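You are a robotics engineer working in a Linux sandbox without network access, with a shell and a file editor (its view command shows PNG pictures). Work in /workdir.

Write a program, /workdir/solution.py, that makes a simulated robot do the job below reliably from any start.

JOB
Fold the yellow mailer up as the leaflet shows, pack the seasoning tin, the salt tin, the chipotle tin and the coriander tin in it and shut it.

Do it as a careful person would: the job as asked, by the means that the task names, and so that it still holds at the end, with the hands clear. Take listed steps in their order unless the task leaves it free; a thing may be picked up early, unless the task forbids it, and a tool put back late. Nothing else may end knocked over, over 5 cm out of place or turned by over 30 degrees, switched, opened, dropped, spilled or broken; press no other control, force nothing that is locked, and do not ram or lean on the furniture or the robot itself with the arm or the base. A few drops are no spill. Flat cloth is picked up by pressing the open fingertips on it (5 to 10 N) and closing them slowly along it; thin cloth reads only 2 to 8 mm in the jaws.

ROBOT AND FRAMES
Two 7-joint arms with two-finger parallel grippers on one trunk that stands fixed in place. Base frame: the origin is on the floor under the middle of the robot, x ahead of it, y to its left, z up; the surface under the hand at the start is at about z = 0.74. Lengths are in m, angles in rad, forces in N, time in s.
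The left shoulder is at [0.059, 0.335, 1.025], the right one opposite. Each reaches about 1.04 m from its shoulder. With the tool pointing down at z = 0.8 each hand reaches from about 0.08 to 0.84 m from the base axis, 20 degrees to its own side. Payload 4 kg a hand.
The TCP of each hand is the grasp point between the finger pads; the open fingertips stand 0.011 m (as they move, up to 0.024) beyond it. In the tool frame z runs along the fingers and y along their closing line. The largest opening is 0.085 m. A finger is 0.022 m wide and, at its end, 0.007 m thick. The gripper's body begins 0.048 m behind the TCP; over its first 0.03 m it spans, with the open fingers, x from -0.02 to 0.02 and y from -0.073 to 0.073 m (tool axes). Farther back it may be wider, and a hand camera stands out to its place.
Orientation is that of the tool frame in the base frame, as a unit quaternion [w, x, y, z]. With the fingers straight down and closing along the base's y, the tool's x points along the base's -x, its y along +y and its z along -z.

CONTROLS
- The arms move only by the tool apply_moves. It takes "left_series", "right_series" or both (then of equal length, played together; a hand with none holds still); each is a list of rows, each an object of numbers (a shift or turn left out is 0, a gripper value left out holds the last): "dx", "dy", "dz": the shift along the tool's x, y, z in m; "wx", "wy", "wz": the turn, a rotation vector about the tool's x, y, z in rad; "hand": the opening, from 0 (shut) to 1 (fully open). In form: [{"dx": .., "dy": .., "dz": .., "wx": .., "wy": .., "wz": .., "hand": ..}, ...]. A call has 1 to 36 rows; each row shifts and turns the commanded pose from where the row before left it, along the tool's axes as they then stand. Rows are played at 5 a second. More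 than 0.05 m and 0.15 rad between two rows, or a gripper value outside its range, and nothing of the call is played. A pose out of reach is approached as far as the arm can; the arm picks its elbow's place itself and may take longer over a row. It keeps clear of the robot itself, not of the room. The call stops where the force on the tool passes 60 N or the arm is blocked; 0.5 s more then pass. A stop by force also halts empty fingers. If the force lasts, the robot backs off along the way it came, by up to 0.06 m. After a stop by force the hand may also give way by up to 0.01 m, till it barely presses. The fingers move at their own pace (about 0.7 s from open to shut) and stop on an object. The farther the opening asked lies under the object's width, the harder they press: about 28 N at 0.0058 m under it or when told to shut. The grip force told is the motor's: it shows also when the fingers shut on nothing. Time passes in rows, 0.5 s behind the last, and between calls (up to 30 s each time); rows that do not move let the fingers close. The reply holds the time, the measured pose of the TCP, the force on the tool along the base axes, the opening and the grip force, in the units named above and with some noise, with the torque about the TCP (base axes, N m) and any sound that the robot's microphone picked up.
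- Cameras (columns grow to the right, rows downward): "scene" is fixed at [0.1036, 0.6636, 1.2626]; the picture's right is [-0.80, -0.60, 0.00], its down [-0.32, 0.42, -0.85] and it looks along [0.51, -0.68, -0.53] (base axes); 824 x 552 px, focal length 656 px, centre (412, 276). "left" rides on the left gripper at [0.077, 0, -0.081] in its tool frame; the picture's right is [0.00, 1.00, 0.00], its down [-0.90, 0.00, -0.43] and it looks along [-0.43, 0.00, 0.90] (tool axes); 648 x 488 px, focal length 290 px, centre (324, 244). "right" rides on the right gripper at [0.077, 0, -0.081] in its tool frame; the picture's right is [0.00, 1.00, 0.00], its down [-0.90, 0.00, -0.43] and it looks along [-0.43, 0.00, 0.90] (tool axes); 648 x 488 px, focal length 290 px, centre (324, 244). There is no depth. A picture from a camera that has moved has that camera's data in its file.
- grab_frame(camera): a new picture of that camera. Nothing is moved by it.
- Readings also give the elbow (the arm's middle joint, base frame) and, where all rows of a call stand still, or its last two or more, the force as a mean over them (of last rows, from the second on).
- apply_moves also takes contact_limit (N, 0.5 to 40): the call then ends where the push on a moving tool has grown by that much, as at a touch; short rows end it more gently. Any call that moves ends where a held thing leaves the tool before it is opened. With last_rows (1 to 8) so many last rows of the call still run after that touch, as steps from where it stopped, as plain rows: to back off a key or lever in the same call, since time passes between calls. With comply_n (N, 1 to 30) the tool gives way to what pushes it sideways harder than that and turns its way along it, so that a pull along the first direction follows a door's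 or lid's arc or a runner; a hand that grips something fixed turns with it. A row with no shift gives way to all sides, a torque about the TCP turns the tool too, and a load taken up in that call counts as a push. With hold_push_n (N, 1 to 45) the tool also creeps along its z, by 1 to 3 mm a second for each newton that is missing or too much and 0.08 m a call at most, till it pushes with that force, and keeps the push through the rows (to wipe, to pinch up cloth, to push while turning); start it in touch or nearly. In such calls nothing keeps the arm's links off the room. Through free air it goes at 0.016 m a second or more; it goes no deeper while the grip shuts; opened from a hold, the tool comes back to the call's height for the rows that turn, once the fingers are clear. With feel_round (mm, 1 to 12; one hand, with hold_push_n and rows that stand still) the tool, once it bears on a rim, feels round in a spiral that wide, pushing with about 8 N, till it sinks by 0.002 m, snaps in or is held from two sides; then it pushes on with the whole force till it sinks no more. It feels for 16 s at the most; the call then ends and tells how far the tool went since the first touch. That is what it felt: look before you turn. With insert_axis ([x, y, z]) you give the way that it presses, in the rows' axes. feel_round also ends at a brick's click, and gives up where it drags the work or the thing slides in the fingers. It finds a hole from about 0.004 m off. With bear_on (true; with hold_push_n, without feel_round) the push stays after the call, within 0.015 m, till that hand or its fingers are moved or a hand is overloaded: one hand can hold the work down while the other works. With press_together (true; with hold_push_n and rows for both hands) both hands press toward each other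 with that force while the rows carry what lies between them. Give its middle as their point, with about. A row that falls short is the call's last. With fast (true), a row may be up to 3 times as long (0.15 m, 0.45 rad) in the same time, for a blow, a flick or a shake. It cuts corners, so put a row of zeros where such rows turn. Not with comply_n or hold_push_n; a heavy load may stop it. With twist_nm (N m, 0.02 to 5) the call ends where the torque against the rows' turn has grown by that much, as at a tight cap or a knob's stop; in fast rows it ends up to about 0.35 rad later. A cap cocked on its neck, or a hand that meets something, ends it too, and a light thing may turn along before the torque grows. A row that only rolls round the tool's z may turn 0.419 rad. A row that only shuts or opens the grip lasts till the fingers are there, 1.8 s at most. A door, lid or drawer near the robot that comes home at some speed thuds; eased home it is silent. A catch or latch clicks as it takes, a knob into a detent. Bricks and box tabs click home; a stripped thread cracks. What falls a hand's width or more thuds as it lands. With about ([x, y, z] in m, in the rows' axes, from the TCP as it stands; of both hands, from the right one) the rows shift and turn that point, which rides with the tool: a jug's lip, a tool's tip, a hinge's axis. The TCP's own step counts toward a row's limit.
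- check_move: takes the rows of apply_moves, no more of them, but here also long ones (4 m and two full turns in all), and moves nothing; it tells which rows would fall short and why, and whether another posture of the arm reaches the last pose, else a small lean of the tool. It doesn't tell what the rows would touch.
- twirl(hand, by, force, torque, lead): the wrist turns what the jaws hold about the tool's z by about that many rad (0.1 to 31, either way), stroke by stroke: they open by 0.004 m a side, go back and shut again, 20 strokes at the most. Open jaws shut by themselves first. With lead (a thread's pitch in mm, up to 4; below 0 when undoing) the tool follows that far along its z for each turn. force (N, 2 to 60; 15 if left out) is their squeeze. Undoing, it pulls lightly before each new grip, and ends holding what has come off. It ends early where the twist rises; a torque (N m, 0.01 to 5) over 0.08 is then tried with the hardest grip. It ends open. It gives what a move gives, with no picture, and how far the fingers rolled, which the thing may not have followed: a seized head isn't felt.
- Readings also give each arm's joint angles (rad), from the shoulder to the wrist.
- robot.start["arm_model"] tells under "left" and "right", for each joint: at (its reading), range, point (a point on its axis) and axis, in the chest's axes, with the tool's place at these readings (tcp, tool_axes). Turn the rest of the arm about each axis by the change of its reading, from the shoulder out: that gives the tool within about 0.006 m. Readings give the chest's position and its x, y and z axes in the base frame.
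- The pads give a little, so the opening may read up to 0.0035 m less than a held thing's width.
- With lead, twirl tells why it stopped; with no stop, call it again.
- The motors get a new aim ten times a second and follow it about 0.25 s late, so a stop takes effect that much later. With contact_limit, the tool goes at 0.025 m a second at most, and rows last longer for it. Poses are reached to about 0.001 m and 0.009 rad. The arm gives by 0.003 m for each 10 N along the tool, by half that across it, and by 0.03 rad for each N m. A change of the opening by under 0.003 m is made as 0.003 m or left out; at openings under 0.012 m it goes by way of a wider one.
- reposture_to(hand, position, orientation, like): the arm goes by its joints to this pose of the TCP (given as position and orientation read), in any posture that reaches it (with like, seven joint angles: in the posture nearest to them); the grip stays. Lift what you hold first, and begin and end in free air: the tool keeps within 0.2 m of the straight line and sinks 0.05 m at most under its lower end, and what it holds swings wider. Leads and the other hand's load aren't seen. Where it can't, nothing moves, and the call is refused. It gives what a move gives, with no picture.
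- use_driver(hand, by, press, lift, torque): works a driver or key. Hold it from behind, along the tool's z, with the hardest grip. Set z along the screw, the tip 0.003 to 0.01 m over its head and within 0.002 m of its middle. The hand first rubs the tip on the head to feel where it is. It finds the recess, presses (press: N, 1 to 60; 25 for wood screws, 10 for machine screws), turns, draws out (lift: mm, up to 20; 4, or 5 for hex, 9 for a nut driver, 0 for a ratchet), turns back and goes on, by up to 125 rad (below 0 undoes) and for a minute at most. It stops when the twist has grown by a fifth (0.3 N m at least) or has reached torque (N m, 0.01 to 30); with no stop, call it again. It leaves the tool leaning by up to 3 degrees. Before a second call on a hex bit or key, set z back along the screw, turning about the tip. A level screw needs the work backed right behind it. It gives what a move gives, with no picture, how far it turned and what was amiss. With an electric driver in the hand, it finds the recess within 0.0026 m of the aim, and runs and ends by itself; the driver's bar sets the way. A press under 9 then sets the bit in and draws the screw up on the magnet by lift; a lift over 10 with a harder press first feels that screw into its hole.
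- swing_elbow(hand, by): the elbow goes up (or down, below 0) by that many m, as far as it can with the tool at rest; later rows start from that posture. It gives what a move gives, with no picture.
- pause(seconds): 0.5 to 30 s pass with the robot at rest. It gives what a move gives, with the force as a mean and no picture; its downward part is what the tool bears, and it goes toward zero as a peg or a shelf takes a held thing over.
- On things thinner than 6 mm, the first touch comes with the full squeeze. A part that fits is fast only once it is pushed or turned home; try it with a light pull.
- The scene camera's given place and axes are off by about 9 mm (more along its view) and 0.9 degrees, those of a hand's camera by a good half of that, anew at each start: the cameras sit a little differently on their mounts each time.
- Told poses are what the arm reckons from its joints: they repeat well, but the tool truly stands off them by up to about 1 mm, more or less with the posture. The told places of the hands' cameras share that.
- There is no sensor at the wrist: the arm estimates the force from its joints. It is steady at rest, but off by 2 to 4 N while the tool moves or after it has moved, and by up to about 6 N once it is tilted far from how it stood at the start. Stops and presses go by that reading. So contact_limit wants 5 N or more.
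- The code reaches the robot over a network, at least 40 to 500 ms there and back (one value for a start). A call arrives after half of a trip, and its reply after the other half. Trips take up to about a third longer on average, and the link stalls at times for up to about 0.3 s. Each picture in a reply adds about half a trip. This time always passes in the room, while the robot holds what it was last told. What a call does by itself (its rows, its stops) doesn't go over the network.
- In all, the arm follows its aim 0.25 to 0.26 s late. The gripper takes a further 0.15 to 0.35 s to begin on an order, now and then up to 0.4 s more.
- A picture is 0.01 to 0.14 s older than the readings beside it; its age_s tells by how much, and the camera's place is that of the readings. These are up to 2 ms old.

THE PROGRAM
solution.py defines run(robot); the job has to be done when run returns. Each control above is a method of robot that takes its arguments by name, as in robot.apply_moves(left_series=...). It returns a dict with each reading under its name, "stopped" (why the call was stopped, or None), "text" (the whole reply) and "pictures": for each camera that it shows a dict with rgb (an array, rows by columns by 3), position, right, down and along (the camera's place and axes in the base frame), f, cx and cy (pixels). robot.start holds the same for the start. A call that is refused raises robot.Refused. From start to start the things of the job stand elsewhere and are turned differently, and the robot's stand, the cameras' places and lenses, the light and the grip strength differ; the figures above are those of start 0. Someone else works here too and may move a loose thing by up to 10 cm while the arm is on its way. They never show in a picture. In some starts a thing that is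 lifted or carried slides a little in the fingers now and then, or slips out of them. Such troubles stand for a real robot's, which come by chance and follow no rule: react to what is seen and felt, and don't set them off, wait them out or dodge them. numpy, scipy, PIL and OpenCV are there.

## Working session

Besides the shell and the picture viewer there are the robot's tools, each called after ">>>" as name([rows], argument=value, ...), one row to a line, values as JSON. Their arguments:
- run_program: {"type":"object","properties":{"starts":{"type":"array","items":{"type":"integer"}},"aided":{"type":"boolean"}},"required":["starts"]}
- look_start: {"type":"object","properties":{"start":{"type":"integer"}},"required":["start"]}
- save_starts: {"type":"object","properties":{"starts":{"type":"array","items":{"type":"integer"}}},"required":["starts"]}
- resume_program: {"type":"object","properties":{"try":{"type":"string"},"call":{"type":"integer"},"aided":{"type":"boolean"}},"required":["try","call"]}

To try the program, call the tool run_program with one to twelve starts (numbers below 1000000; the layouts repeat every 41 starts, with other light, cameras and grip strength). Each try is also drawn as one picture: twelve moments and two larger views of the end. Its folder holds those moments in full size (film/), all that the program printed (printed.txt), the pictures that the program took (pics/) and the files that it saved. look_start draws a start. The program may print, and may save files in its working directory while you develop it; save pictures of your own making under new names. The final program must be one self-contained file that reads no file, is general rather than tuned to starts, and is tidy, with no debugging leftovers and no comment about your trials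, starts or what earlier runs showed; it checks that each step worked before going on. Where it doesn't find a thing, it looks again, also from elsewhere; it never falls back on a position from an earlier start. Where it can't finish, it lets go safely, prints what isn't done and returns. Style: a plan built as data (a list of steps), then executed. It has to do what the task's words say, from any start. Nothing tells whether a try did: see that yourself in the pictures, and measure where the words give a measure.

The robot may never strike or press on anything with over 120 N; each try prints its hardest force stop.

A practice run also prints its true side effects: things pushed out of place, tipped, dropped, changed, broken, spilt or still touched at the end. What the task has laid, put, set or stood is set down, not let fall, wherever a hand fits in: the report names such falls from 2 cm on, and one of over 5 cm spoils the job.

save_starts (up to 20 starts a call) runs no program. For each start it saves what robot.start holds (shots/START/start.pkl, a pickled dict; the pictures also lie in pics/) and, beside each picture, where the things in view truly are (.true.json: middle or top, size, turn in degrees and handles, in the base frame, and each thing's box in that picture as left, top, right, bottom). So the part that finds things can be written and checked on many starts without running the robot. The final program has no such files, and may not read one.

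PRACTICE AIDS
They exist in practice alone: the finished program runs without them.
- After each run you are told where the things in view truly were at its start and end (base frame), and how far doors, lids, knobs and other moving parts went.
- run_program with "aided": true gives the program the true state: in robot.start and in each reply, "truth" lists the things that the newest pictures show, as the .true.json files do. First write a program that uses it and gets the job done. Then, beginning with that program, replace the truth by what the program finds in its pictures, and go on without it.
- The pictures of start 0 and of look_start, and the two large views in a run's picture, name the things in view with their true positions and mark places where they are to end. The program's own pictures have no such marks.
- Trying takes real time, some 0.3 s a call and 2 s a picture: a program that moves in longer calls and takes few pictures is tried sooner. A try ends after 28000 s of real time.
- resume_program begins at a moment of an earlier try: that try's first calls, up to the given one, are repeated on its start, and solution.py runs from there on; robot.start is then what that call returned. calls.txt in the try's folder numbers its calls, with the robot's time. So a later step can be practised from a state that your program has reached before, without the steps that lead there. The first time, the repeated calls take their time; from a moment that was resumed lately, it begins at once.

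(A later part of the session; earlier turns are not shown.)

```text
truly, at the end (base frame, m): yellow mailer middle [0.461, 0.011, 0.741], turned -90.0 degrees; yellow mailer left wall top middle [0.461, 0.096, 0.799], turned to 91.7 degrees (shut 90.0, open 0.0); yellow mailer right wall top middle [0.462, -0.074, 0.799], turned to 94.1 degrees (shut 90.0, open 0.0); yellow mailer right outer wall middle [0.462, -0.077, 0.771], turned to 89.5 degrees (shut 90.0, open 0.0); yellow mailer left outer wall middle [0.461, 0.1, 0.771], turned to 89.5 degrees (shut 90.0, open 0.0); yellow mailer right lid wing middle [0.463, -0.064, 0.776], turned to 93.8 degrees (shut 90.0, open 0.0); yellow mailer left lid wing middle [0.462, 0.087, 0.776], turned to 93.7 degrees (shut 90.0, open 0.0); yellow mailer left inner wall middle [0.461, 0.093, 0.771], turned to 87.6 degrees (shut 90.0, open 0.0); yellow mailer right inner wall middle [0.462, -0.07, 0.771], turned to 85.2 degrees (shut 90.0, open 0.0); yellow mailer lid middle [0.462, 0.011, 0.797], turned to 91.4 degrees (shut 90.0, open 0.0); yellow mailer front wall middle [0.409, 0.011, 0.77], turned to 89.2 degrees (shut 90.0, open 0.0); yellow mailer tuck flap middle [0.412, 0.011, 0.769], turned to 88.2 degrees (shut 90.0, open 0.0); yellow mailer back wall middle [0.512, 0.012, 0.771], turned to 91.3 degrees (shut 90.0, open 0.0)
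truly, parts that move: yellow mailer left front ear turns from 90 (shut) to 0 (open) degrees: -0 at the start, -27.8 to 150.1 on the way, 89.4 at the end; yellow mailer right back ear turns from 90 (shut) to 0 (open) degrees: 0 at the start, -28.3 to 144.5 on the way, 89.5 at the end; yellow mailer right lid wing turns from 90 (shut) to 0 (open) degrees: 0 at the start, -5.3 to 119.3 on the way, 93.8 at the end; yellow mailer right wall top turns from 90 (shut) to 0 (open) degrees: -0 at the start, -0.9 to 98.5 on the way, 94.1 at the end; yellow mailer right inner wall turns from 90 (shut) to 0 (open) degrees: -0 at the start, -0 to 109.1 on the way, 85.2 at the end; yellow mailer right outer wall turns from 90 (shut) to 0 (open) degrees: -0 at the start, -0 to 90.4 on the way, 89.5 at the end; yellow mailer left wall top turns from 90 (shut) to 0 (open) degrees: -0 at the start, -0.6 to 98.8 on the way, 91.7 at the end; yellow mailer left inner wall turns from 90 (shut) to 0 (open) degrees: -0 at the start, -0 to 109.5 on the way, 87.6 at the end
The mailer is folded, packed and shut.

start 36: the program ran to its end; ended at 976 s after 522 calls; force stops 0; side effects: none; picture: runs/088_start36/film.png
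truly, at the start (base frame, m): yellow mailer middle [0.497, -0.01, 0.741], turned -118.0 degrees; seasoning tin middle [0.472, 0.473, 0.749], turned 77.0 degrees; yellow mailer inside top [0.501, -0.012, 0.743], turned -118.0 degrees; salt tin middle [0.451, 0.197, 0.749], turned -21.0 degrees; chipotle tin middle [0.375, -0.292, 0.749], turned 8.0 degrees; coriander tin middle [0.651, -0.207, 0.749], turned -149.0 degrees; yellow mailer right back ear middle [0.517, -0.142, 0.741], turned to 0.0 degrees (shut 90.0, open 0.0); yellow mailer right lid wing middle [0.593, -0.171, 0.741], turned to 0.0 degrees (shut 90.0, open 0.0); yellow mailer right outer wall middle [0.443, -0.114, 0.741], turned to -0.0 degrees (shut 90.0, open 0.0); yellow mailer right wall top middle [0.428, -0.143, 0.741], turned to -0.0 degrees (shut 90.0, open 0.0); yellow mailer right inner wall middle [0.413, -0.171, 0.741], turned to -0.0 degrees (shut 90.0, open 0.0); yellow mailer back wall middle [0.569, -0.047, 0.741], turned to -0.0 degrees (shut 90.0, open 0.0); yellow mailer left inner wall middle [0.581, 0.151, 0.741], turned to -0.0 degrees (shut 90.0, open 0.0); yellow mailer lid middle [0.638, -0.084, 0.741], turned to -0.0 degrees (shut 90.0, open 0.0); yellow mailer left wall top middle [0.566, 0.123, 0.741], turned to -0.0 degrees (shut 90.0, open 0.0); yellow mailer right front ear middle [0.377, -0.068, 0.741], turned to -0.0 degrees (shut 90.0, open 0.0)
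truly, at the end (base frame, m): yellow mailer right wall top middle [0.468, -0.071, 0.8], turned to 90.2 degrees (shut 90.0, open 0.0); yellow mailer left wall top middle [0.467, 0.1, 0.799], turned to 92.5 degrees (shut 90.0, open 0.0); yellow mailer right outer wall middle [0.468, -0.074, 0.771], turned to 89.5 degrees (shut 90.0, open 0.0); yellow mailer left outer wall middle [0.466, 0.103, 0.771], turned to 89.5 degrees (shut 90.0, open 0.0); yellow mailer right lid wing middle [0.469, -0.061, 0.776], turned to 93.5 degrees (shut 90.0, open 0.0); yellow mailer left lid wing middle [0.468, 0.09, 0.776], turned to 93.2 degrees (shut 90.0, open 0.0); yellow mailer right inner wall middle [0.468, -0.067, 0.771], turned to 89.1 degrees (shut 90.0, open 0.0); yellow mailer left inner wall middle [0.467, 0.096, 0.771], turned to 86.8 degrees (shut 90.0, open 0.0); yellow mailer lid middle [0.468, 0.014, 0.797], turned to 91.5 degrees (shut 90.0, open 0.0); yellow mailer front wall middle [0.416, 0.014, 0.77], turned to 89.3 degrees (shut 90.0, open 0.0); yellow mailer tuck flap middle [0.419, 0.014, 0.769], turned to 88.0 degrees (shut 90.0, open 0.0); yellow mailer back wall middle [0.518, 0.015, 0.771], turned to 91.2 degrees (shut 90.0, open 0.0); leaflet middle [0.842, 0.186, 0.873], turned -77.0 degrees
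truly, parts that move: yellow mailer right back ear turns from 90 (shut) to 0 (open) degrees: 0 at the start, -28.5 to 142.3 on the way, 89.4 at the end; yellow mailer right lid wing turns from 90 (shut) to 0 (open) degrees: 0 at the start, -4.9 to 117.9 on the way, 93.5 at the end; yellow mailer right outer wall turns from 90 (shut) to 0 (open) degrees: -0 at the start, -0 to 90.4 on the way, 89.5 at the end; yellow mailer right wall top turns from 90 (shut) to 0 (open) degrees: -0 at the start, -0.6 to 98.2 on the way, 90.2 at the end; yellow mailer right inner wall turns from 90 (shut) to 0 (open) degrees: -0 at the start, -0 to 110 on the way, 89.1 at the end; yellow mailer back wall turns from 90 (shut) to 0 (open) degrees: -0 at the start, -0 to 148.5 on the way, 91.2 at the end; yellow mailer left inner wall turns from 90 (shut) to 0 (open) degrees: -0 at the start, -0 to 109.5 on the way, 86.8 at the end; yellow mailer lid turns from 90 (shut) to 0 (open) degrees: -0 at the start, -0 to 91.5 on the way, 91.5 at the end
lay the blank square, clear of the tins: the salt tin is not in the hand
The mailer is folded, packed and shut.

start 37: the program ran to its end; ended at 992 s after 550 calls; force stops 0; side effects: none; picture: runs/088_start37/film.png
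truly, at the start (base frame, m): yellow mailer middle [0.464, 0.022, 0.741], turned 130.0 degrees; seasoning tin middle [0.305, 0.261, 0.749], turned -4.0 degrees; yellow mailer inside top [0.461, 0.019, 0.743], turned 130.0 degrees; salt tin middle [0.477, 0.237, 0.749], turned 40.0 degrees; chipotle tin middle [0.593, -0.354, 0.749], turned 109.0 degrees; coriander tin middle [0.412, -0.337, 0.749], turned 32.0 degrees; yellow mailer left lid wing middle [0.405, -0.156, 0.741], turned to 0.0 degrees (shut 90.0, open 0.0); yellow mailer left back ear middle [0.473, -0.112, 0.741], turned to 0.0 degrees (shut 90.0, open 0.0); yellow mailer right front ear middle [0.455, 0.155, 0.741], turned to -0.0 degrees (shut 90.0, open 0.0); yellow mailer left inner wall middle [0.581, -0.117, 0.741], turned to -0.0 degrees (shut 90.0, open 0.0); yellow mailer left wall top middle [0.56, -0.093, 0.741], turned to -0.0 degrees (shut 90.0, open 0.0); yellow mailer front wall middle [0.525, 0.073, 0.741], turned to 0.0 degrees (shut 90.0, open 0.0); yellow mailer left outer wall middle [0.54, -0.068, 0.741], turned to -0.0 degrees (shut 90.0, open 0.0); yellow mailer right outer wall middle [0.388, 0.111, 0.741], turned to -0.0 degrees (shut 90.0, open 0.0); yellow mailer right wall top middle [0.367, 0.136, 0.741], turned to -0.0 degrees (shut 90.0, open 0.0); yellow mailer lid middle [0.342, -0.081, 0.741], turned to -0.0 degrees (shut 90.0, open 0.0)
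truly, at the end (base frame, m): yellow mailer left wall top middle [0.454, 0.085, 0.799], turned to 93.6 degrees (shut 90.0, open 0.0); yellow mailer right wall top middle [0.46, -0.085, 0.799], turned to 91.9 degrees (shut 90.0, open 0.0); yellow mailer left outer wall middle [0.454, 0.088, 0.771], turned to 89.5 degrees (shut 90.0, open 0.0); yellow mailer right outer wall middle [0.46, -0.089, 0.771], turned to 89.5 degrees (shut 90.0, open 0.0); yellow mailer left lid wing middle [0.456, 0.075, 0.776], turned to 93.8 degrees (shut 90.0, open 0.0); yellow mailer right lid wing middle [0.461, -0.076, 0.776], turned to 93.9 degrees (shut 90.0, open 0.0); yellow mailer left inner wall middle [0.455, 0.081, 0.771], turned to 85.6 degrees (shut 90.0, open 0.0); yellow mailer right inner wall middle [0.46, -0.082, 0.771], turned to 87.4 degrees (shut 90.0, open 0.0); yellow mailer lid middle [0.457, 0.0, 0.797], turned to 91.4 degrees (shut 90.0, open 0.0); yellow mailer front wall middle [0.405, -0.002, 0.77], turned to 89.2 degrees (shut 90.0, open 0.0); yellow mailer tuck flap middle [0.408, -0.002, 0.769], turned to 88.1 degrees (shut 90.0, open 0.0); yellow mailer back wall middle [0.508, 0.001, 0.771], turned to 91.2 degrees (shut 90.0, open 0.0); leaflet middle [0.757, 0.059, 0.873], turned -94.0 degrees
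truly, parts that move: yellow mailer left lid wing turns from 90 (shut) to 0 (open) degrees: 0 at the start, 0 to 117.6 on the way, 93.8 at the end; yellow mailer left back ear turns from 90 (shut) to 0 (open) degrees: 0 at the start, -33.4 to 148.3 on the way, 89.5 at the end; yellow mailer right front ear turns from 90 (shut) to 0 (open) degrees: -0 at the start, -27.8 to 145.8 on the way, 89.4 at the end; yellow mailer left inner wall turns from 90 (shut) to 0 (open) degrees: -0 at the start, -0 to 109.1 on the way, 85.6 at the end; yellow mailer left wall top turns from 90 (shut) to 0 (open) degrees: -0 at the start, -0.7 to 99.5 on the way, 93.6 at the end; yellow mailer front wall turns from 90 (shut) to 0 (open) degrees: 0 at the start, 0 to 148.5 on the way, 89.2 at the end; yellow mailer left outer wall turns from 90 (shut) to 0 (open) degrees: -0 at the start, -0 to 90.4 on the way, 89.5 at the end; yellow mailer right outer wall turns from 90 (shut) to 0 (open) degrees: -0 at the start, -0 to 90.4 on the way, 89.5 at the end
The mailer is folded, packed and shut.

start 38: the program ran to its end; ended at 1262 s after 564 calls; force stops 0; side effects: none; picture: runs/088_start38/film.png
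truly, at the start (base frame, m): yellow mailer middle [0.453, -0.139, 0.741], turned 114.0 degrees; seasoning tin middle [0.266, 0.146, 0.749], turned -51.0 degrees; yellow mailer inside top [0.45, -0.14, 0.743], turned 114.0 degrees; salt tin middle [0.371, 0.141, 0.749], turned -108.0 degrees; chipotle tin middle [0.397, -0.448, 0.749], turned -12.0 degrees; coriander tin middle [0.306, -0.383, 0.749], turned 136.0 degrees; yellow mailer right inner wall middle [0.379, 0.027, 0.741], turned to -0.0 degrees (shut 90.0, open 0.0); yellow mailer right wall top middle [0.392, -0.002, 0.741], turned to -0.0 degrees (shut 90.0, open 0.0); yellow mailer right outer wall middle [0.405, -0.031, 0.741], turned to -0.0 degrees (shut 90.0, open 0.0); yellow mailer right back ear middle [0.337, -0.073, 0.741], turned to 0.0 degrees (shut 90.0, open 0.0); yellow mailer right front ear middle [0.482, -0.008, 0.741], turned to -0.0 degrees (shut 90.0, open 0.0); yellow mailer right lid wing middle [0.267, -0.114, 0.741], turned to 0.0 degrees (shut 90.0, open 0.0); yellow mailer back wall middle [0.38, -0.172, 0.741], turned to -0.0 degrees (shut 90.0, open 0.0); yellow mailer front wall middle [0.527, -0.106, 0.741], turned to 0.0 degrees (shut 90.0, open 0.0); yellow mailer left inner wall middle [0.527, -0.304, 0.741], turned to -0.0 degrees (shut 90.0, open 0.0); yellow mailer left wall top middle [0.514, -0.276, 0.741], turned to -0.0 degrees (shut 90.0, open 0.0)
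truly, at the end (base frame, m): yellow mailer left wall top middle [0.462, 0.089, 0.799], turned to 94.1 degrees (shut 90.0, open 0.0); yellow mailer right wall top middle [0.466, -0.081, 0.799], turned to 91.3 degrees (shut 90.0, open 0.0); yellow mailer left outer wall middle [0.462, 0.092, 0.771], turned to 89.5 degrees (shut 90.0, open 0.0); yellow mailer right outer wall middle [0.466, -0.085, 0.771], turned to 89.5 degrees (shut 90.0, open 0.0); yellow mailer left lid wing middle [0.464, 0.08, 0.776], turned to 93.2 degrees (shut 90.0, open 0.0); yellow mailer right lid wing middle [0.467, -0.072, 0.776], turned to 93.3 degrees (shut 90.0, open 0.0); yellow mailer left inner wall middle [0.462, 0.085, 0.771], turned to 85.2 degrees (shut 90.0, open 0.0); yellow mailer right inner wall middle [0.466, -0.077, 0.771], turned to 88.0 degrees (shut 90.0, open 0.0); yellow mailer lid middle [0.465, 0.004, 0.797], turned to 91.5 degrees (shut 90.0, open 0.0); yellow mailer front wall middle [0.412, 0.003, 0.77], turned to 89.3 degrees (shut 90.0, open 0.0); yellow mailer tuck flap middle [0.415, 0.003, 0.769], turned to 88.0 degrees (shut 90.0, open 0.0); yellow mailer back wall middle [0.515, 0.005, 0.771], turned to 91.1 degrees (shut 90.0, open 0.0); leaflet middle [0.759, -0.073, 0.873], turned -89.0 degrees
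truly, parts that move: yellow mailer right inner wall turns from 90 (shut) to 0 (open) degrees: -0 at the start, -0 to 109.6 on the way, 88 at the end; yellow mailer right wall top turns from 90 (shut) to 0 (open) degrees: -0 at the start, -0.9 to 99.2 on the way, 91.3 at the end; yellow mailer right outer wall turns from 90 (shut) to 0 (open) degrees: -0 at the start, -0 to 90.4 on the way, 89.5 at the end; yellow mailer right back ear turns from 90 (shut) to 0 (open) degrees: 0 at the start, -31.3 to 146 on the way, 89.4 at the end; yellow mailer right front ear turns from 90 (shut) to 0 (open) degrees: -0 at the start, -27.8 to 147.7 on the way, 89.4 at the end; yellow mailer right lid wing turns from 90 (shut) to 0 (open) degrees: 0 at the start, -5.8 to 117 on the way, 93.3 at the end; yellow mailer back wall turns from 90 (shut) to 0 (open) degrees: -0 at the start, -0 to 149.2 on the way, 91.1 at the end; yellow mailer front wall turns from 90 (shut) to 0 (open) degrees: 0 at the start, 0 to 148.5 on the way, 89.3 at the end
The mailer is folded, packed and shut.

start 39: the program ran to its end; ended at 1155 s after 508 calls; force stops 0; side effects: none; picture: runs/088_start39/film.png
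truly, at the start (base frame, m): yellow mailer middle [0.489, 0.098, 0.741], turned -104.0 degrees; seasoning tin middle [0.559, 0.363, 0.749], turned 104.0 degrees; yellow mailer inside top [0.493, 0.097, 0.743], turned -104.0 degrees; salt tin middle [0.64, 0.246, 0.749], turned -3.0 degrees; chipotle tin middle [0.463, -0.181, 0.749], turned -123.0 degrees; coriander tin middle [0.604, -0.187, 0.749], turned 154.0 degrees; yellow mailer left inner wall middle [0.534, 0.273, 0.741], turned to -0.0 degrees (shut 90.0, open 0.0); yellow mailer right inner wall middle [0.443, -0.078, 0.741], turned to -0.0 degrees (shut 90.0, open 0.0); yellow mailer left wall top middle [0.526, 0.243, 0.741], turned to -0.0 degrees (shut 90.0, open 0.0); yellow mailer right wall top middle [0.451, -0.047, 0.741], turned to -0.0 degrees (shut 90.0, open 0.0); yellow mailer right back ear middle [0.539, -0.026, 0.741], turned to 0.0 degrees (shut 90.0, open 0.0); yellow mailer left outer wall middle [0.518, 0.212, 0.741], turned to -0.0 degrees (shut 90.0, open 0.0); yellow mailer left front ear middle [0.439, 0.222, 0.741], turned to -0.0 degrees (shut 90.0, open 0.0); yellow mailer right outer wall middle [0.459, -0.016, 0.741], turned to -0.0 degrees (shut 90.0, open 0.0); yellow mailer right lid wing middle [0.619, -0.037, 0.741], turned to 0.0 degrees (shut 90.0, open 0.0); yellow mailer left back ear middle [0.592, 0.182, 0.741], turned to 0.0 degrees (shut 90.0, open 0.0)
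truly, at the end (base frame, m): yellow mailer middle [0.469, 0.017, 0.741], turned -91.0 degrees; yellow mailer right wall top middle [0.467, -0.069, 0.799], turned to 93.1 degrees (shut 90.0, open 0.0); yellow mailer left wall top middle [0.47, 0.102, 0.799], turned to 92.1 degrees (shut 90.0, open 0.0); yellow mailer right outer wall middle [0.467, -0.072, 0.771], turned to 89.5 degrees (shut 90.0, open 0.0); yellow mailer left outer wall middle [0.47, 0.105, 0.771], turned to 89.5 degrees (shut 90.0, open 0.0); yellow mailer right lid wing middle [0.468, -0.059, 0.776], turned to 93.5 degrees (shut 90.0, open 0.0); yellow mailer left lid wing middle [0.471, 0.093, 0.776], turned to 92.4 degrees (shut 90.0, open 0.0); yellow mailer right inner wall middle [0.467, -0.065, 0.771], turned to 86.1 degrees (shut 90.0, open 0.0); yellow mailer left inner wall middle [0.47, 0.098, 0.771], turned to 87.2 degrees (shut 90.0, open 0.0); yellow mailer lid middle [0.469, 0.017, 0.797], turned to 91.5 degrees (shut 90.0, open 0.0); yellow mailer front wall middle [0.417, 0.018, 0.77], turned to 89.2 degrees (shut 90.0, open 0.0); yellow mailer tuck flap middle [0.42, 0.018, 0.769], turned to 88.1 degrees (shut 90.0, open 0.0); yellow mailer back wall middle [0.52, 0.016, 0.771], turned to 91.2 degrees (shut 90.0, open 0.0)
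truly, parts that move: yellow mailer left inner wall turns from 90 (shut) to 0 (open) degrees: -0 at the start, -0 to 109 on the way, 87.2 at the end; yellow mailer right inner wall turns from 90 (shut) to 0 (open) degrees: -0 at the start, -0 to 105.3 on the way, 86.1 at the end; yellow mailer left wall top turns from 90 (shut) to 0 (open) degrees: -0 at the start, -0.6 to 99.6 on the way, 92.1 at the end; yellow mailer right wall top turns from 90 (shut) to 0 (open) degrees: -0 at the start, -0.9 to 98.5 on the way, 93.1 at the end; yellow mailer right back ear turns from 90 (shut) to 0 (open) degrees: 0 at the start, -27.8 to 143.4 on the way, 89.4 at the end; yellow mailer left outer wall turns from 90 (shut) to 0 (open) degrees: -0 at the start, -0 to 90.4 on the way, 89.5 at the end; yellow mailer left front ear turns from 90 (shut) to 0 (open) degrees: -0 at the start, -25.5 to 148.8 on the way, 89.4 at the end; yellow mailer right outer wall turns from 90 (shut) to 0 (open) degrees: -0 at the start, -0 to 90.4 on the way, 89.5 at the end
The mailer is folded, packed and shut.

start 40: the program ran to its end; ended at 982 s after 561 calls; force stops 0; side effects: none; picture: runs/088_start40/film.png
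truly, at the start (base frame, m): yellow mailer middle [0.382, -0.004, 0.741], turned -80.0 degrees; seasoning tin middle [0.301, 0.409, 0.749], turned -65.0 degrees; yellow mailer inside top [0.386, -0.004, 0.743], turned -80.0 degrees; salt tin middle [0.411, 0.263, 0.749], turned 179.0 degrees; chipotle tin middle [0.421, -0.294, 0.749], turned 18.0 degrees; coriander tin middle [0.564, -0.262, 0.749], turned 87.0 degrees; yellow mailer right inner wall middle [0.414, -0.183, 0.741], turned to -0.0 degrees (shut 90.0, open 0.0); yellow mailer right back ear middle [0.479, -0.096, 0.741], turned to 0.0 degrees (shut 90.0, open 0.0); yellow mailer right wall top middle [0.409, -0.152, 0.741], turned to -0.0 degrees (shut 90.0, open 0.0); yellow mailer right outer wall middle [0.403, -0.12, 0.741], turned to -0.0 degrees (shut 90.0, open 0.0); yellow mailer right lid wing middle [0.556, -0.072, 0.741], turned to 0.0 degrees (shut 90.0, open 0.0); yellow mailer left lid wing middle [0.521, 0.121, 0.741], turned to 0.0 degrees (shut 90.0, open 0.0); yellow mailer left back ear middle [0.44, 0.116, 0.741], turned to 0.0 degrees (shut 90.0, open 0.0); yellow mailer right front ear middle [0.323, -0.124, 0.741], turned to -0.0 degrees (shut 90.0, open 0.0); leaflet middle [0.753, 0.1, 0.873], turned -92.0 degrees; yellow mailer left inner wall middle [0.349, 0.174, 0.741], turned to -0.0 degrees (shut 90.0, open 0.0)
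truly, at the end (base frame, m): yellow mailer right wall top middle [0.469, -0.082, 0.799], turned to 91.7 degrees (shut 90.0, open 0.0); yellow mailer left wall top middle [0.463, 0.089, 0.799], turned to 93.7 degrees (shut 90.0, open 0.0); yellow mailer right outer wall middle [0.469, -0.085, 0.771], turned to 89.5 degrees (shut 90.0, open 0.0); yellow mailer left outer wall middle [0.463, 0.092, 0.771], turned to 89.5 degrees (shut 90.0, open 0.0); yellow mailer right lid wing middle [0.47, -0.072, 0.776], turned to 93.7 degrees (shut 90.0, open 0.0); yellow mailer left lid wing middle [0.464, 0.079, 0.776], turned to 93.2 degrees (shut 90.0, open 0.0); yellow mailer right inner wall middle [0.469, -0.078, 0.771], turned to 87.6 degrees (shut 90.0, open 0.0); yellow mailer left inner wall middle [0.463, 0.085, 0.771], turned to 85.6 degrees (shut 90.0, open 0.0); yellow mailer lid middle [0.466, 0.004, 0.797], turned to 91.4 degrees (shut 90.0, open 0.0); yellow mailer front wall middle [0.414, 0.002, 0.77], turned to 89.2 degrees (shut 90.0, open 0.0); yellow mailer tuck flap middle [0.417, 0.002, 0.769], turned to 88.1 degrees (shut 90.0, open 0.0); yellow mailer back wall middle [0.517, 0.005, 0.771], turned to 91.2 degrees (shut 90.0, open 0.0); leaflet middle [0.753, 0.1, 0.873], turned -92.0 degrees
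truly, parts that move: yellow mailer right inner wall turns from 90 (shut) to 0 (open) degrees: -0 at the start, -0 to 109 on the way, 87.6 at the end; yellow mailer right back ear turns from 90 (shut) to 0 (open) degrees: 0 at the start, -31 to 146.2 on the way, 89.4 at the end; yellow mailer right wall top turns from 90 (shut) to 0 (open) degrees: -0 at the start, -1 to 99.1 on the way, 91.7 at the end; yellow mailer right outer wall turns from 90 (shut) to 0 (open) degrees: -0 at the start, -0 to 90.4 on the way, 89.5 at the end; yellow mailer right lid wing turns from 90 (shut) to 0 (open) degrees: 0 at the start, -3.9 to 117.6 on the way, 93.7 at the end; yellow mailer left lid wing turns from 90 (shut) to 0 (open) degrees: 0 at the start, 0 to 117.6 on the way, 93.2 at the end; yellow mailer left back ear turns from 90 (shut) to 0 (open) degrees: 0 at the start, -31 to 147 on the way, 89.5 at the end; yellow mailer right front ear turns from 90 (shut) to 0 (open) degrees: -0 at the start, -27.2 to 147.2 on the way, 89.4 at the end
lay the blank square, clear of the tins: the coriander tin was lost on the way
The mailer is folded, packed and shut.
```

```bash
cd /workdir; for s in 30 31 32 33 34 35 36 37 38 39 40; do echo "== $s"; cat runs/088_start$s/printed.txt; ls runs/088_start$s | tr '\n' ' '; ls runs/088_start$s/pics/*.png | wc -l; done; ls runs/088_start30/film; ls runs/088_start30/pics | tail -40
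```

```text
== 30
pack the salt tin: the salt tin is not in the hand
The mailer is folded, packed and shut.
calls.txt film film.png pics printed.txt solution.py 130
== 31
The mailer is folded, packed and shut.
calls.txt film film.png pics printed.txt solution.py 138
== 32
The mailer is folded, packed and shut.
calls.txt film film.png pics printed.txt solution.py 135
== 33
raise the back wall: the front of the blank did not come up
The mailer is folded, packed and shut.
calls.txt film film.png pics printed.txt solution.py 125
== 34
The mailer is folded, packed and shut.
calls.txt film film.png pics printed.txt solution.py 147
== 35
The mailer is folded, packed and shut.
calls.txt film film.png pics printed.txt solution.py 122
== 36
lay the blank square, clear of the tins: the salt tin is not in the hand
The mailer is folded, packed and shut.
calls.txt film film.png pics printed.txt solution.py 129
== 37
The mailer is folded, packed and shut.
calls.txt film film.png pics printed.txt solution.py 143
== 38
The mailer is folded, packed and shut.
calls.txt film film.png pics printed.txt solution.py 147
== 39
The mailer is folded, packed and shut.
calls.txt film film.png pics printed.txt solution.py 123
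== 40
lay the blank square, clear of the tins: the coriander tin was lost on the way
The mailer is folded, packed and shut.
calls.txt film film.png pics printed.txt solution.py 138
00_0s.png
01_44s.png
02_87s.png
03_142s.png
04_202s.png
05_284s.png
06_406s.png
07_563s.png
08_736s.png
09_909s.png
10_1068s.png
11_1214s.png
525_right.json
525_right.png
531_right.json
531_right.png
532_left.json
532_left.png
534_right.json
534_right.png
544_right.json
544_right.png
545_left.json
545_left.png
547_right.json
547_right.png
557_right.json
557_right.png
558_left.json
558_left.png
560_left.json
560_left.png
570_right.json
570_right.png
571_left.json
571_left.png
572_right.json
572_right.png
573_left.json
573_left.png
595_right.json
595_right.png
596_left.json
596_left.png
597_right.json
597_right.png
598_left.json
598_left.png
604_right.json
604_right.png
605_left.json
605_left.png
```

View /workdir/runs/088_start30/film.png

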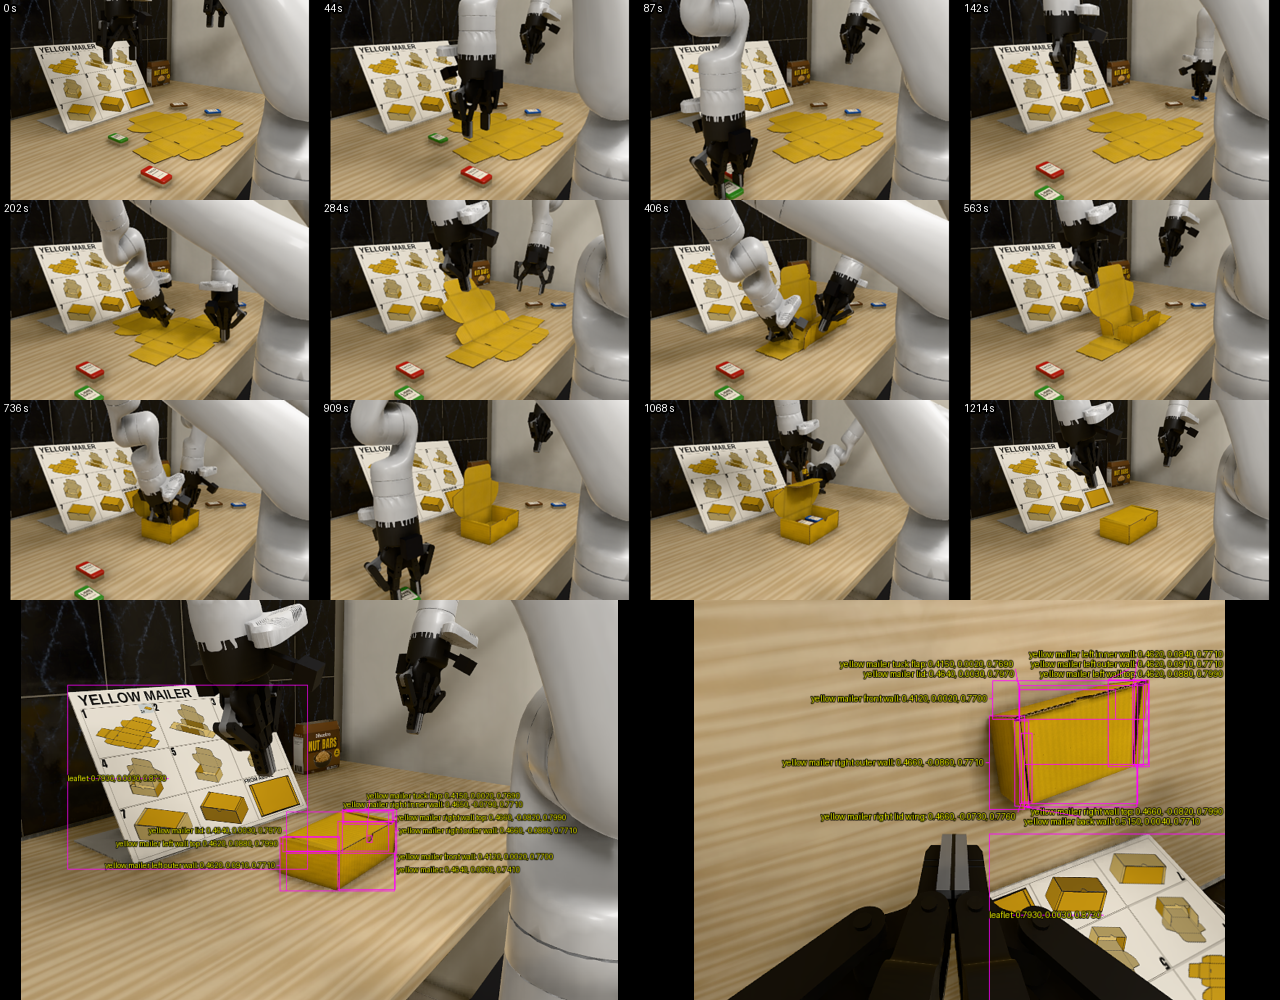

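```bash
cd /workdir && sed -n 1,400p src/g_plan.py; head -5 runs/088_start30/calls.txt | cut -c1-250; grep -n "is not in the hand\|was lost on the way\|did not come up" -B12 -A3 solution.py | head -150
```

```text
# ---------------------------------------------------------------- the plan

Step = namedtuple("Step", "name action creases done tries essential", defaults=[4, True])


def at_least(limit, *creases):
    return lambda job: all(job.angle(name) >= limit for name in creases)


def prepare(job):
    clear_work_place(job)
    square_up(job)


def make_plan():
    """Each step: what it does, the creases to measure afterwards with their ranges, and when it is done."""
    walls = {"front": (50, 110), "back": (50, 110)}
    centring = Step("slide the mailer to the middle", bring_back, {}, lambda job: lies_at(job, work_place(job, 150), 3))
    plan = [Step("find the blank and the tins", survey, {}, lambda job: job.table is not None),
            Step("lay the blank square, clear of the tins", prepare, {},
                 lambda job: lies_at(job, work_place(job, 280), 1.5) and not tins_in_the_way(job)),
            Step("raise the back wall", raise_back_wall, {"back": (0, 100)}, at_least(38, "back"), tries=6),
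            Step("set the back wall upright", set_back_wall,
                 {"back": (30, 120), **dict.fromkeys(both("back ear"), (-60, 10))}, at_least(76, "back")),
            centring,
            Step("set the front wall upright", set_front_wall,
                 {"front": (0, 120), **dict.fromkeys(both("front ear"), (-60, 10))}, at_least(76, "front"))]
    for side in SIDES:
        ears = [part("front ear", side), part("back ear", side)]
        plan.append(Step(f"fold the {NAME[side]} ears in", partial(fold_ears, side=side),
                         {**walls, **dict.fromkeys(ears, (-60, 120))}, at_least(62, *ears)))
    plan.append(Step("right the front and back walls", partial(right_walls, side=LEFT), walls, at_least(85, *walls)))
    for side in SIDES:
        plan.append(Step(f"roll the {NAME[side]} side wall", partial(roll_side, side=side),
                         {part("outer", side): (0, 95)}, lambda job, side=side: side in job.rolled))
    plan.append(Step("press the tabs home", press_tabs_home, walls,
                     lambda job: job.presses and job.arms.clicks >= 2, tries=2, essential=False))
    for name in TINS:
        plan.append(Step(f"pack the {name} tin", partial(pack, name=name), {},
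                         lambda job, name=name: name in job.packed, tries=6))
    plan.append(centring._replace(essential=False))
    plan.append(Step("bend the tuck flap", bend_flap, {"flap": (0, 120)}, at_least(40, "flap")))
    for side in SIDES:
        wing = part("wing", side)
        plan.append(Step(f"bend the {wing} in", partial(bend_wing, side=side), {wing: (0, 130)}, at_least(82, wing)))
    plan.append(Step("shut the lid", shut_lid, {}, lambda job: lid_tilt(job) > 85))
    return plan


def attempt(name, action, *arguments):
    try:
        action(*arguments)
    except Trouble as trouble:
        print(f"{name}: {trouble}")
        return False
    return True


def carry_out(job, step):
    for _ in range(step.tries):
        if step.done(job):
            break
        if not attempt(step.name, step.action, job):
            if not any(attempt("get clear", job.get_clear) for _ in range(3)):
                return False
        if job.place is not None:
            attempt("look at the mailer", job.look, step.creases)
    return step.done(job)


def run(robot):
    job, plan = Job(robot), make_plan()
    undone = []
    for index, step in enumerate(plan):
        if not carry_out(job, step):
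            undone += plan[index:] if step.essential else [step]
            if step.essential:
                break
    if undone:
        print("Not done: " + "; ".join(step.name for step in undone))
    else:
        print("The mailer is folded, packed and shut.")
1 1.9 s apply_moves
2 3.8 s reposture_to
3 6.1 s reposture_to
4 7.5 s apply_moves
5 7.9 s grab_frame
1013-            arms.move({side: [shifted(grasp.pose, z=130), ready]})
1014-            return None
1015-        turn = rot_z(wrap(seen[2] - before[2], 180))
1016-        tip = turn @ (grasp.pose.tip - vec(*before[:2], 0)) + vec(*seen[:2], 0)
1017-        grasp = grasp._replace(pose=Pose(tip, turn @ grasp.pose.axes, grasp.pose.gap))
1018-        arms.move({side: [shifted(grasp.pose, z=height)]}, 12 if height == 0 else 30)
1019-    if arms.measured(side).tip[2] > grasp.pose.tip[2] + 5:
1020-        raise Trouble(f"a finger has landed on the {name} tin")
1021-    grasp = grasp._replace(pose=grasp.pose._replace(gap=grasp.width - 8))
1022-    arms.move({side: [grasp.pose]})
1023-    arms.move({side: [shifted(grasp.pose, z=30)]}, 15)
1024-    if not holding(job, grasp):
1025:        raise Trouble(f"the {name} tin is not in the hand")
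1026-    return grasp
1027-
1028-
--
1111-    stand_aside(job, name, take(job, name, False))
1112-
1113-
1114-def stand_aside(job, name, grasp):
1115-    """Carries the held tin to a free spot and sets it down there."""
1116-    side, goal = grasp.side, free_spot(job, name, grasp.side)
1117-    p = shifted(grasp.pose, *(goal - job.tins[name][:2]))
1118-    job.arms.move({side: [shifted(p, z=job.arms.aim[side].tip[2] - p.tip[2])]}, 25)
1119-    set_down(job, name, grasp, p)
1120-    seen = job.find_tin(job.shots([side]), name, goal, (60, 60))
1121-    job.arms.move({side: [ready_pose(job, side)]})
1122-    if seen is None:
1123:        raise Trouble(f"the {name} tin was lost on the way")
1124-    job.tins[name] = seen
1125-
1126-
--
1240-        job.hold(LEFT, pose(LEFT, -15, 82, 0, 0, 0, 35), 19)
1241-        lift_edge(job, RIGHT, (25, HALF_DEPTH), (0, -1), tool(RIGHT, 0, 90, 5), 161, 4, 50)
1242-        job.go(RIGHT, [pose(RIGHT, 60, -150, 150, 0, 0, 20), pose(RIGHT, 60, -30, 150, 80, 10, 28),
1243-                       pose(RIGHT, 60, -30, 60, 95, 10, 28)])
1244-        job.together({RIGHT: [pose(RIGHT, 60, -30, 12, 95, 10, 28)], LEFT: [pose(LEFT, 60, 70, 110, 0, 0, 35)]}, 8)
1245-        job.go(RIGHT, [pose(RIGHT, 60, -30, -10, 95, 10, 28)], 8)
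1246-        job.rest(LEFT)
1247-        job.angles["back"] = 20
1248-    else:
1249-        job.hold(RIGHT, pose(RIGHT, 60, -30, 0, 95, 10, 28), 15)
1250-    job.look({"back": (0, 70)}, [LEFT])
1251-    if job.angle("back") < 13:
1252:        raise Trouble("the front of the blank did not come up")
1253-    entry = pose(LEFT, 150, 185, 14, 88, 8, 52)
1254-    job.go(LEFT, [shifted(entry, z=110), entry])
1255-    job.go(LEFT, [pose(LEFT, 92, 188, 14, 88, 8, 52)], 10)
--
1284-
1285-def set_front_wall(job):
1286-    def pushing(angle, lean=25, radius=45):
1287-        return touch({"front": angle}, "front", -64, -HALF_DEPTH - radius, tool(RIGHT, -180, -30, lean))
1288-
1289-    holder = pose(LEFT, 90, 19, 0, 88, -10, 38)
1290-    job.hold(LEFT, holder, 24, [shifted(holder, -80, -14, 100), shifted(holder, -20, -4, 40), shifted(holder, z=25)])
1291-    job.go(RIGHT, [pose(RIGHT, 140, -125, 150, -90), pose(RIGHT, 60, -135, 110, -180, 90, 5)])
1292-    if job.angle("front") < 18:
1293-        lift_edge(job, RIGHT, (-76, -HALF_DEPTH), (0, -1), tool(RIGHT, -180, 90, 5), 58, 7, 58, brace=3)
1294-        job.angles["front"] = 28
1295-        if job.measure(RIGHT, "front", 0, 70) < 15:
1296:            raise Trouble("the front wall did not come up")
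1297-    job.go(RIGHT, [pushing(25, 0, 85), pushing(10, 25, 75)], 20)
1298-    overfold(job, RIGHT, pushing, 11, 158, 70)
1299-    job.together({RIGHT: [drawn_back(job.aim(RIGHT), 60), pose(RIGHT, 150, -120, 130, -90, 0, 10)],
--
1393-    outer, top, inner = (part(name, side) for name in ("outer", "top", "inner"))
1394-
1395-    def pushing(outer_angle, top_angle, inner_angle, x):
1396-        angles = {outer: outer_angle, top: top_angle, inner: inner_angle}
1397-        return touch(angles, inner, side * x, -12, tool(side, 87, -8, 32))
1398-
1399-    hold_for_side(job, side)
1400-    if job.angle(outer) < 35:
1401-        if job.angle(outer) + job.angle(top) + job.angle(inner) < 6:
1402-            lift_edge(job, side, (side * 150, -8), (side, 0), tool(side, 85, 180, 5), 59.5, 5.5, 45)
1403-            job.angles.update({inner: 10})
1404-            if job.measure(side, inner, -10, 60) < 5:
1405:                raise Trouble("the side wall did not come up")
1406-        job.go(side, [shifted(pushing(0, 0, 25, 240), z=30), pushing(0, 0, 25, 240), pushing(0, 0, 7, 225)], 20)
1407-        job.go(side, [pushing(0, 0, 9, 205), *(pushing(angle, 5, 20, 200) for angle in (0, 10, 20, 35, 50)),
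1408-                      pushing(65, 6, 24, 192), pushing(80, 6, 24, 180), pushing(92, 6, 24, 172)], 12)
```

```bash
cd /workdir && cat > /tmp/m.py <<'E'
import glob,cv2,numpy as np
ims=[]
for s in range(30,41):
    fs=sorted(glob.glob(f'runs/088_start{s}/film/*.png'))
    for f in fs[-2:]:
        im=cv2.imread(f); im=cv2.resize(im,(330,220)); cv2.putText(im,f'{s} {f.split("_")[-1]}',(4,16),0,.5,(255,255,255),1); ims.append(im)
while len(ims)%4: ims.append(ims[0]*0)
cv2.imwrite('/tmp/ends.png',np.vstack([np.hstack(ims[i:i+4]) for i in range(0,len(ims),4)]))
E
python /tmp/m.py
```

```text
(no output)
```

View /tmp/ends.png

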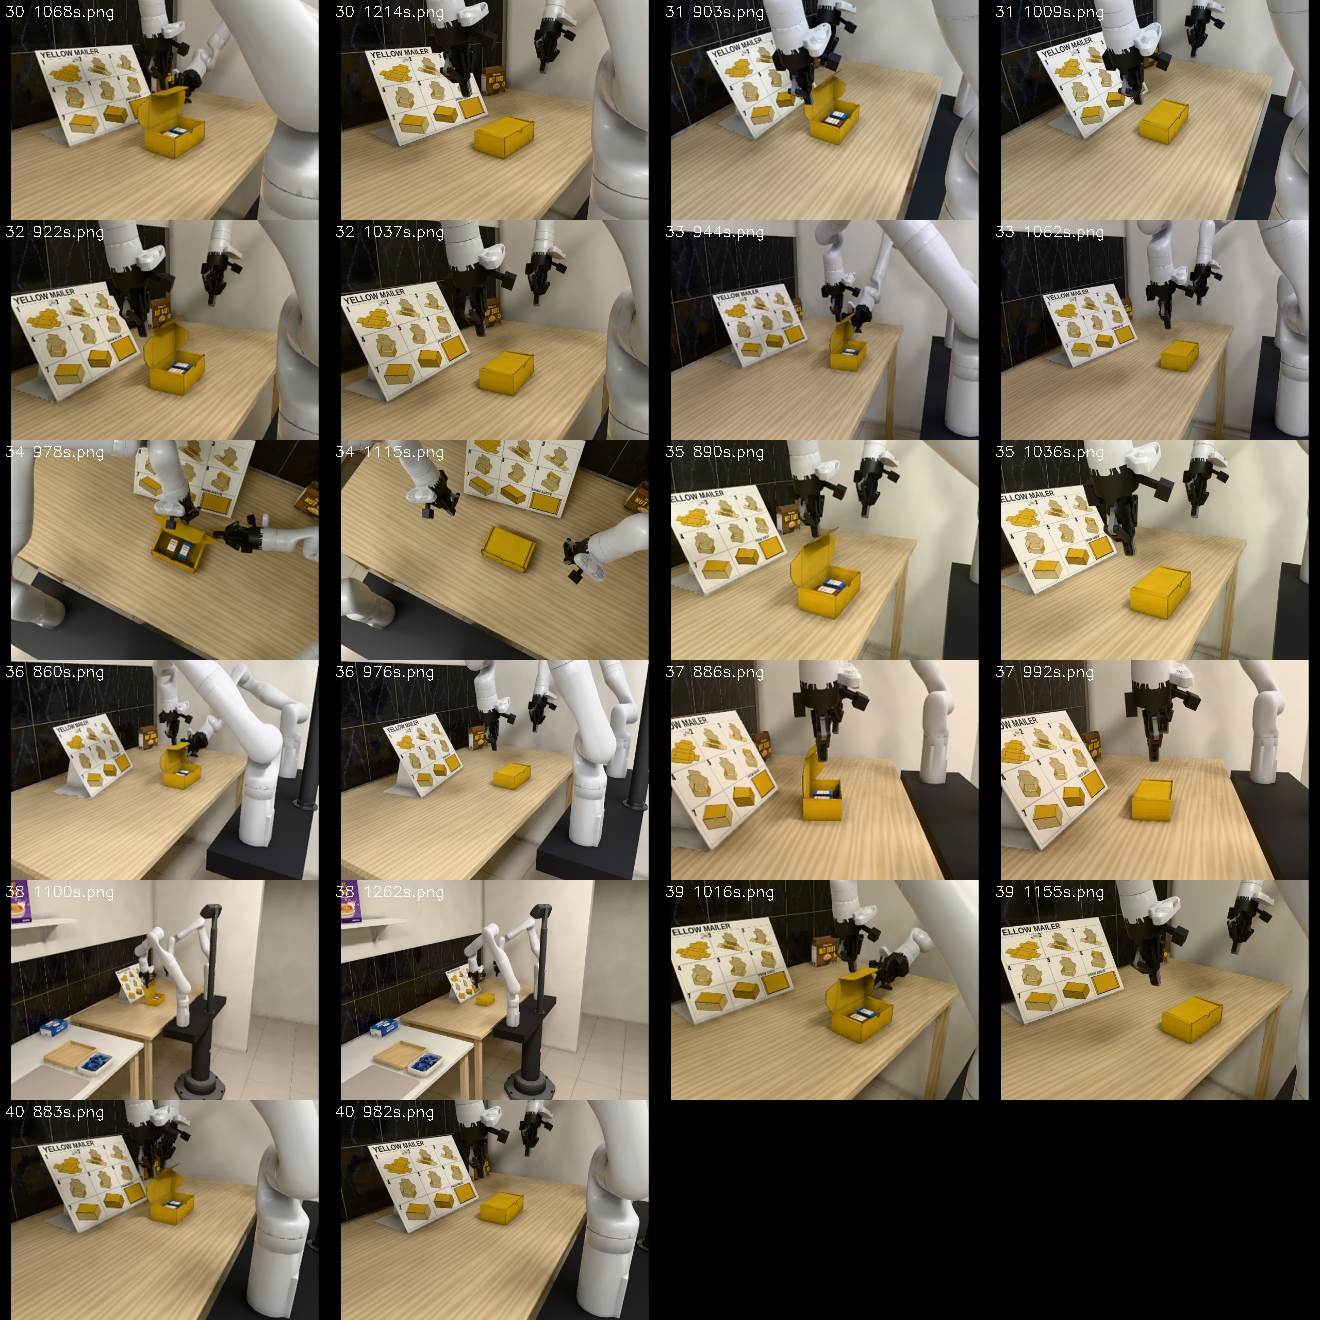

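```bash
cd /workdir && cat > /tmp/m2.py <<'E'
import glob,cv2,numpy as np,json,os
# per start: wrist picture taken over the box in which red and green both show inside the yellow hull
ims=[]
for s in range(30,41):
    best=None
    fs=sorted(glob.glob(f'runs/088_start{s}/pics/*.png'))
    for f in fs[len(fs)//2:]:
        if 'scene' in f: continue
        im=cv2.imread(f); h=cv2.cvtColor(im,cv2.COLOR_BGR2HSV).astype(int)
        y=((h[...,0]>16)&(h[...,0]<32)&(h[...,1]>190)&(h[...,2]>60)).astype(np.uint8)
        y=cv2.morphologyEx(y,cv2.MORPH_CLOSE,np.ones((7,7),np.uint8))
        cs,_=cv2.findContours(y,cv2.RETR_EXTERNAL,cv2.CHAIN_APPROX_SIMPLE)
        if not cs: continue
        m=np.zeros_like(y); cv2.fillPoly(m,[cv2.convexHull(max(cs,key=cv2.contourArea))],1)
        r=(((h[...,0]<5)|(h[...,0]>172))&(h[...,1]>170)&(h[...,2]>60)&(m>0)).sum()
        g=((h[...,0]>45)&(h[...,0]<80)&(h[...,1]>120)&(h[...,2]>40)&(m>0)).sum()
        if best is None or min(r,g)>best[0]: best=(min(r,g),f,im)
    im=cv2.resize(best[2],(324,244)); cv2.putText(im,f'{s} {os.path.basename(best[1])}',(4,16),0,.5,(255,255,255),1); ims.append(im)
while len(ims)%4: ims.append(ims[0]*0)
cv2.imwrite('/tmp/low.png',np.vstack([np.hstack(ims[i:i+4]) for i in range(0,len(ims),4)]))
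E
python /tmp/m2.py; for s in 30 33 36 40; do echo == $s; ls runs/088_start$s/pics | grep png | sed 's/.png//' | tr '\n' ' '; echo; done
```

```text
== 30
000_left 000_right 000_scene 006_right 007_left 010_right 011_left 013_right 015_left 017_right 018_left 021_right 022_left 023_right 025_left 029_left 031_left 042_left 048_left 050_left 062_left 068_right 070_right 081_right 086_right 089_right 099_right 103_right 104_left 107_right 108_left 114_right 115_left 117_right 118_left 124_right 125_left 126_right 127_left 129_right 134_right 152_left 170_right 171_left 175_left 192_right 193_left 195_right 196_left 202_right 203_left 205_right 206_left 208_right 215_right 224_right 235_right 236_left 238_right 263_right 264_left 266_left 291_right 292_left 294_left 310_right 311_left 313_right 317_right 326_right 352_right 353_left 354_right 355_left 357_left 363_left 371_left 399_right 400_left 401_right 402_left 404_left 411_right 417_right 418_left 422_left 424_left 429_right 435_left 441_right 442_left 446_left 448_left 462_right 463_left 466_left 468_left 474_right 480_left 486_right 487_left 490_right 492_right 498_left 504_right 507_right 508_left 511_right 513_right 518_left 525_right 531_right 532_left 534_right 544_right 545_left 547_right 557_right 558_left 560_left 570_right 571_left 572_right 573_left 595_right 596_left 597_right 598_left 604_right 605_left 
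== 33
000_left 000_right 000_scene 006_right 007_left 009_right 010_left 013_right 014_left 017_right 018_left 021_right 022_left 023_right 025_left 029_left 031_left 042_left 048_right 050_right 056_right 058_right 069_right 073_right 074_left 076_right 077_left 084_right 085_left 087_right 088_left 094_right 095_left 097_right 098_left 104_right 105_left 106_right 107_left 110_right 115_right 129_left 141_right 142_left 144_right 149_right 163_left 177_right 178_left 181_left 196_right 197_left 199_right 206_right 214_right 226_right 227_left 229_right 254_right 255_left 257_left 281_right 282_left 285_left 304_right 305_left 307_right 311_right 320_right 348_right 349_left 350_right 351_left 353_left 359_left 367_left 395_right 396_left 397_right 398_left 400_left 407_right 413_right 414_left 417_left 420_left 425_right 431_left 434_right 435_left 438_left 440_left 446_right 452_left 458_right 459_left 462_right 464_right 469_left 476_right 479_right 480_left 483_right 485_right 490_left 496_right 502_right 503_left 506_right 516_right 517_left 519_right 529_right 530_left 532_left 541_right 542_left 543_right 544_left 566_right 567_left 569_right 570_left 576_right 577_left 
== 36
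000_left 000_right 000_scene 006_right 007_left 009_right 010_left 013_right 014_left 016_right 017_left 020_right 021_left 022_right 024_left 027_left 030_left 045_right 046_left 050_left 052_left 063_left 068_right 070_right 081_right 086_right 088_right 100_right 103_right 104_left 107_right 108_left 114_right 115_left 117_right 118_left 124_right 125_left 127_right 128_left 134_right 135_left 138_right 139_left 144_right 145_left 147_right 148_left 150_right 155_right 173_left 187_right 188_left 192_left 206_right 207_left 209_right 216_right 225_right 236_right 237_left 240_right 264_right 265_left 267_left 289_right 290_left 292_left 311_right 312_left 314_right 319_right 327_right 354_right 355_left 356_right 357_left 359_left 364_left 372_left 401_right 402_left 403_right 404_left 406_left 413_right 420_right 421_left 424_left 426_left 431_right 437_left 440_right 441_left 444_left 447_left 452_right 458_left 461_right 462_left 465_right 467_right 472_left 479_right 482_right 483_left 486_right 488_right 493_left 499_right 502_right 503_left 505_right 516_right 517_left 519_right 529_right 530_left 532_left 541_right 542_left 543_right 545_left 567_right 568_left 569_right 570_left 576_right 577_left 
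== 40
000_left 000_right 000_scene 006_right 007_left 009_right 010_left 013_right 014_left 016_right 017_left 020_right 021_left 022_right 024_left 027_left 030_left 041_left 046_right 048_right 059_right 064_right 066_right 076_right 090_right 091_left 093_right 094_left 099_right 101_right 111_right 115_right 116_left 118_right 119_left 125_right 126_left 128_right 129_left 135_right 136_left 137_right 138_left 140_right 145_right 163_left 181_right 182_left 186_left 204_right 205_left 207_right 208_left 214_right 215_left 217_right 218_left 220_right 227_right 235_right 247_right 248_left 251_right 275_right 276_left 278_left 303_right 304_left 306_left 322_right 323_left 325_right 329_right 338_right 366_right 367_left 368_right 369_left 371_left 376_left 384_left 412_right 413_left 414_right 415_left 417_left 424_right 430_right 431_left 435_left 437_left 442_right 448_left 454_right 455_left 458_left 460_left 466_right 472_left 475_right 476_left 479_right 481_right 486_left 491_right 492_left 494_right 497_right 498_left 501_right 503_right 508_left 514_right 520_right 521_left 525_right 527_right 532_left 538_right 541_right 542_left 544_right 555_right 556_left 558_right 567_right 568_left 570_left 580_right 581_left 582_right 583_left 606_right 607_left 608_right 609_left 616_right 617_left 
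```

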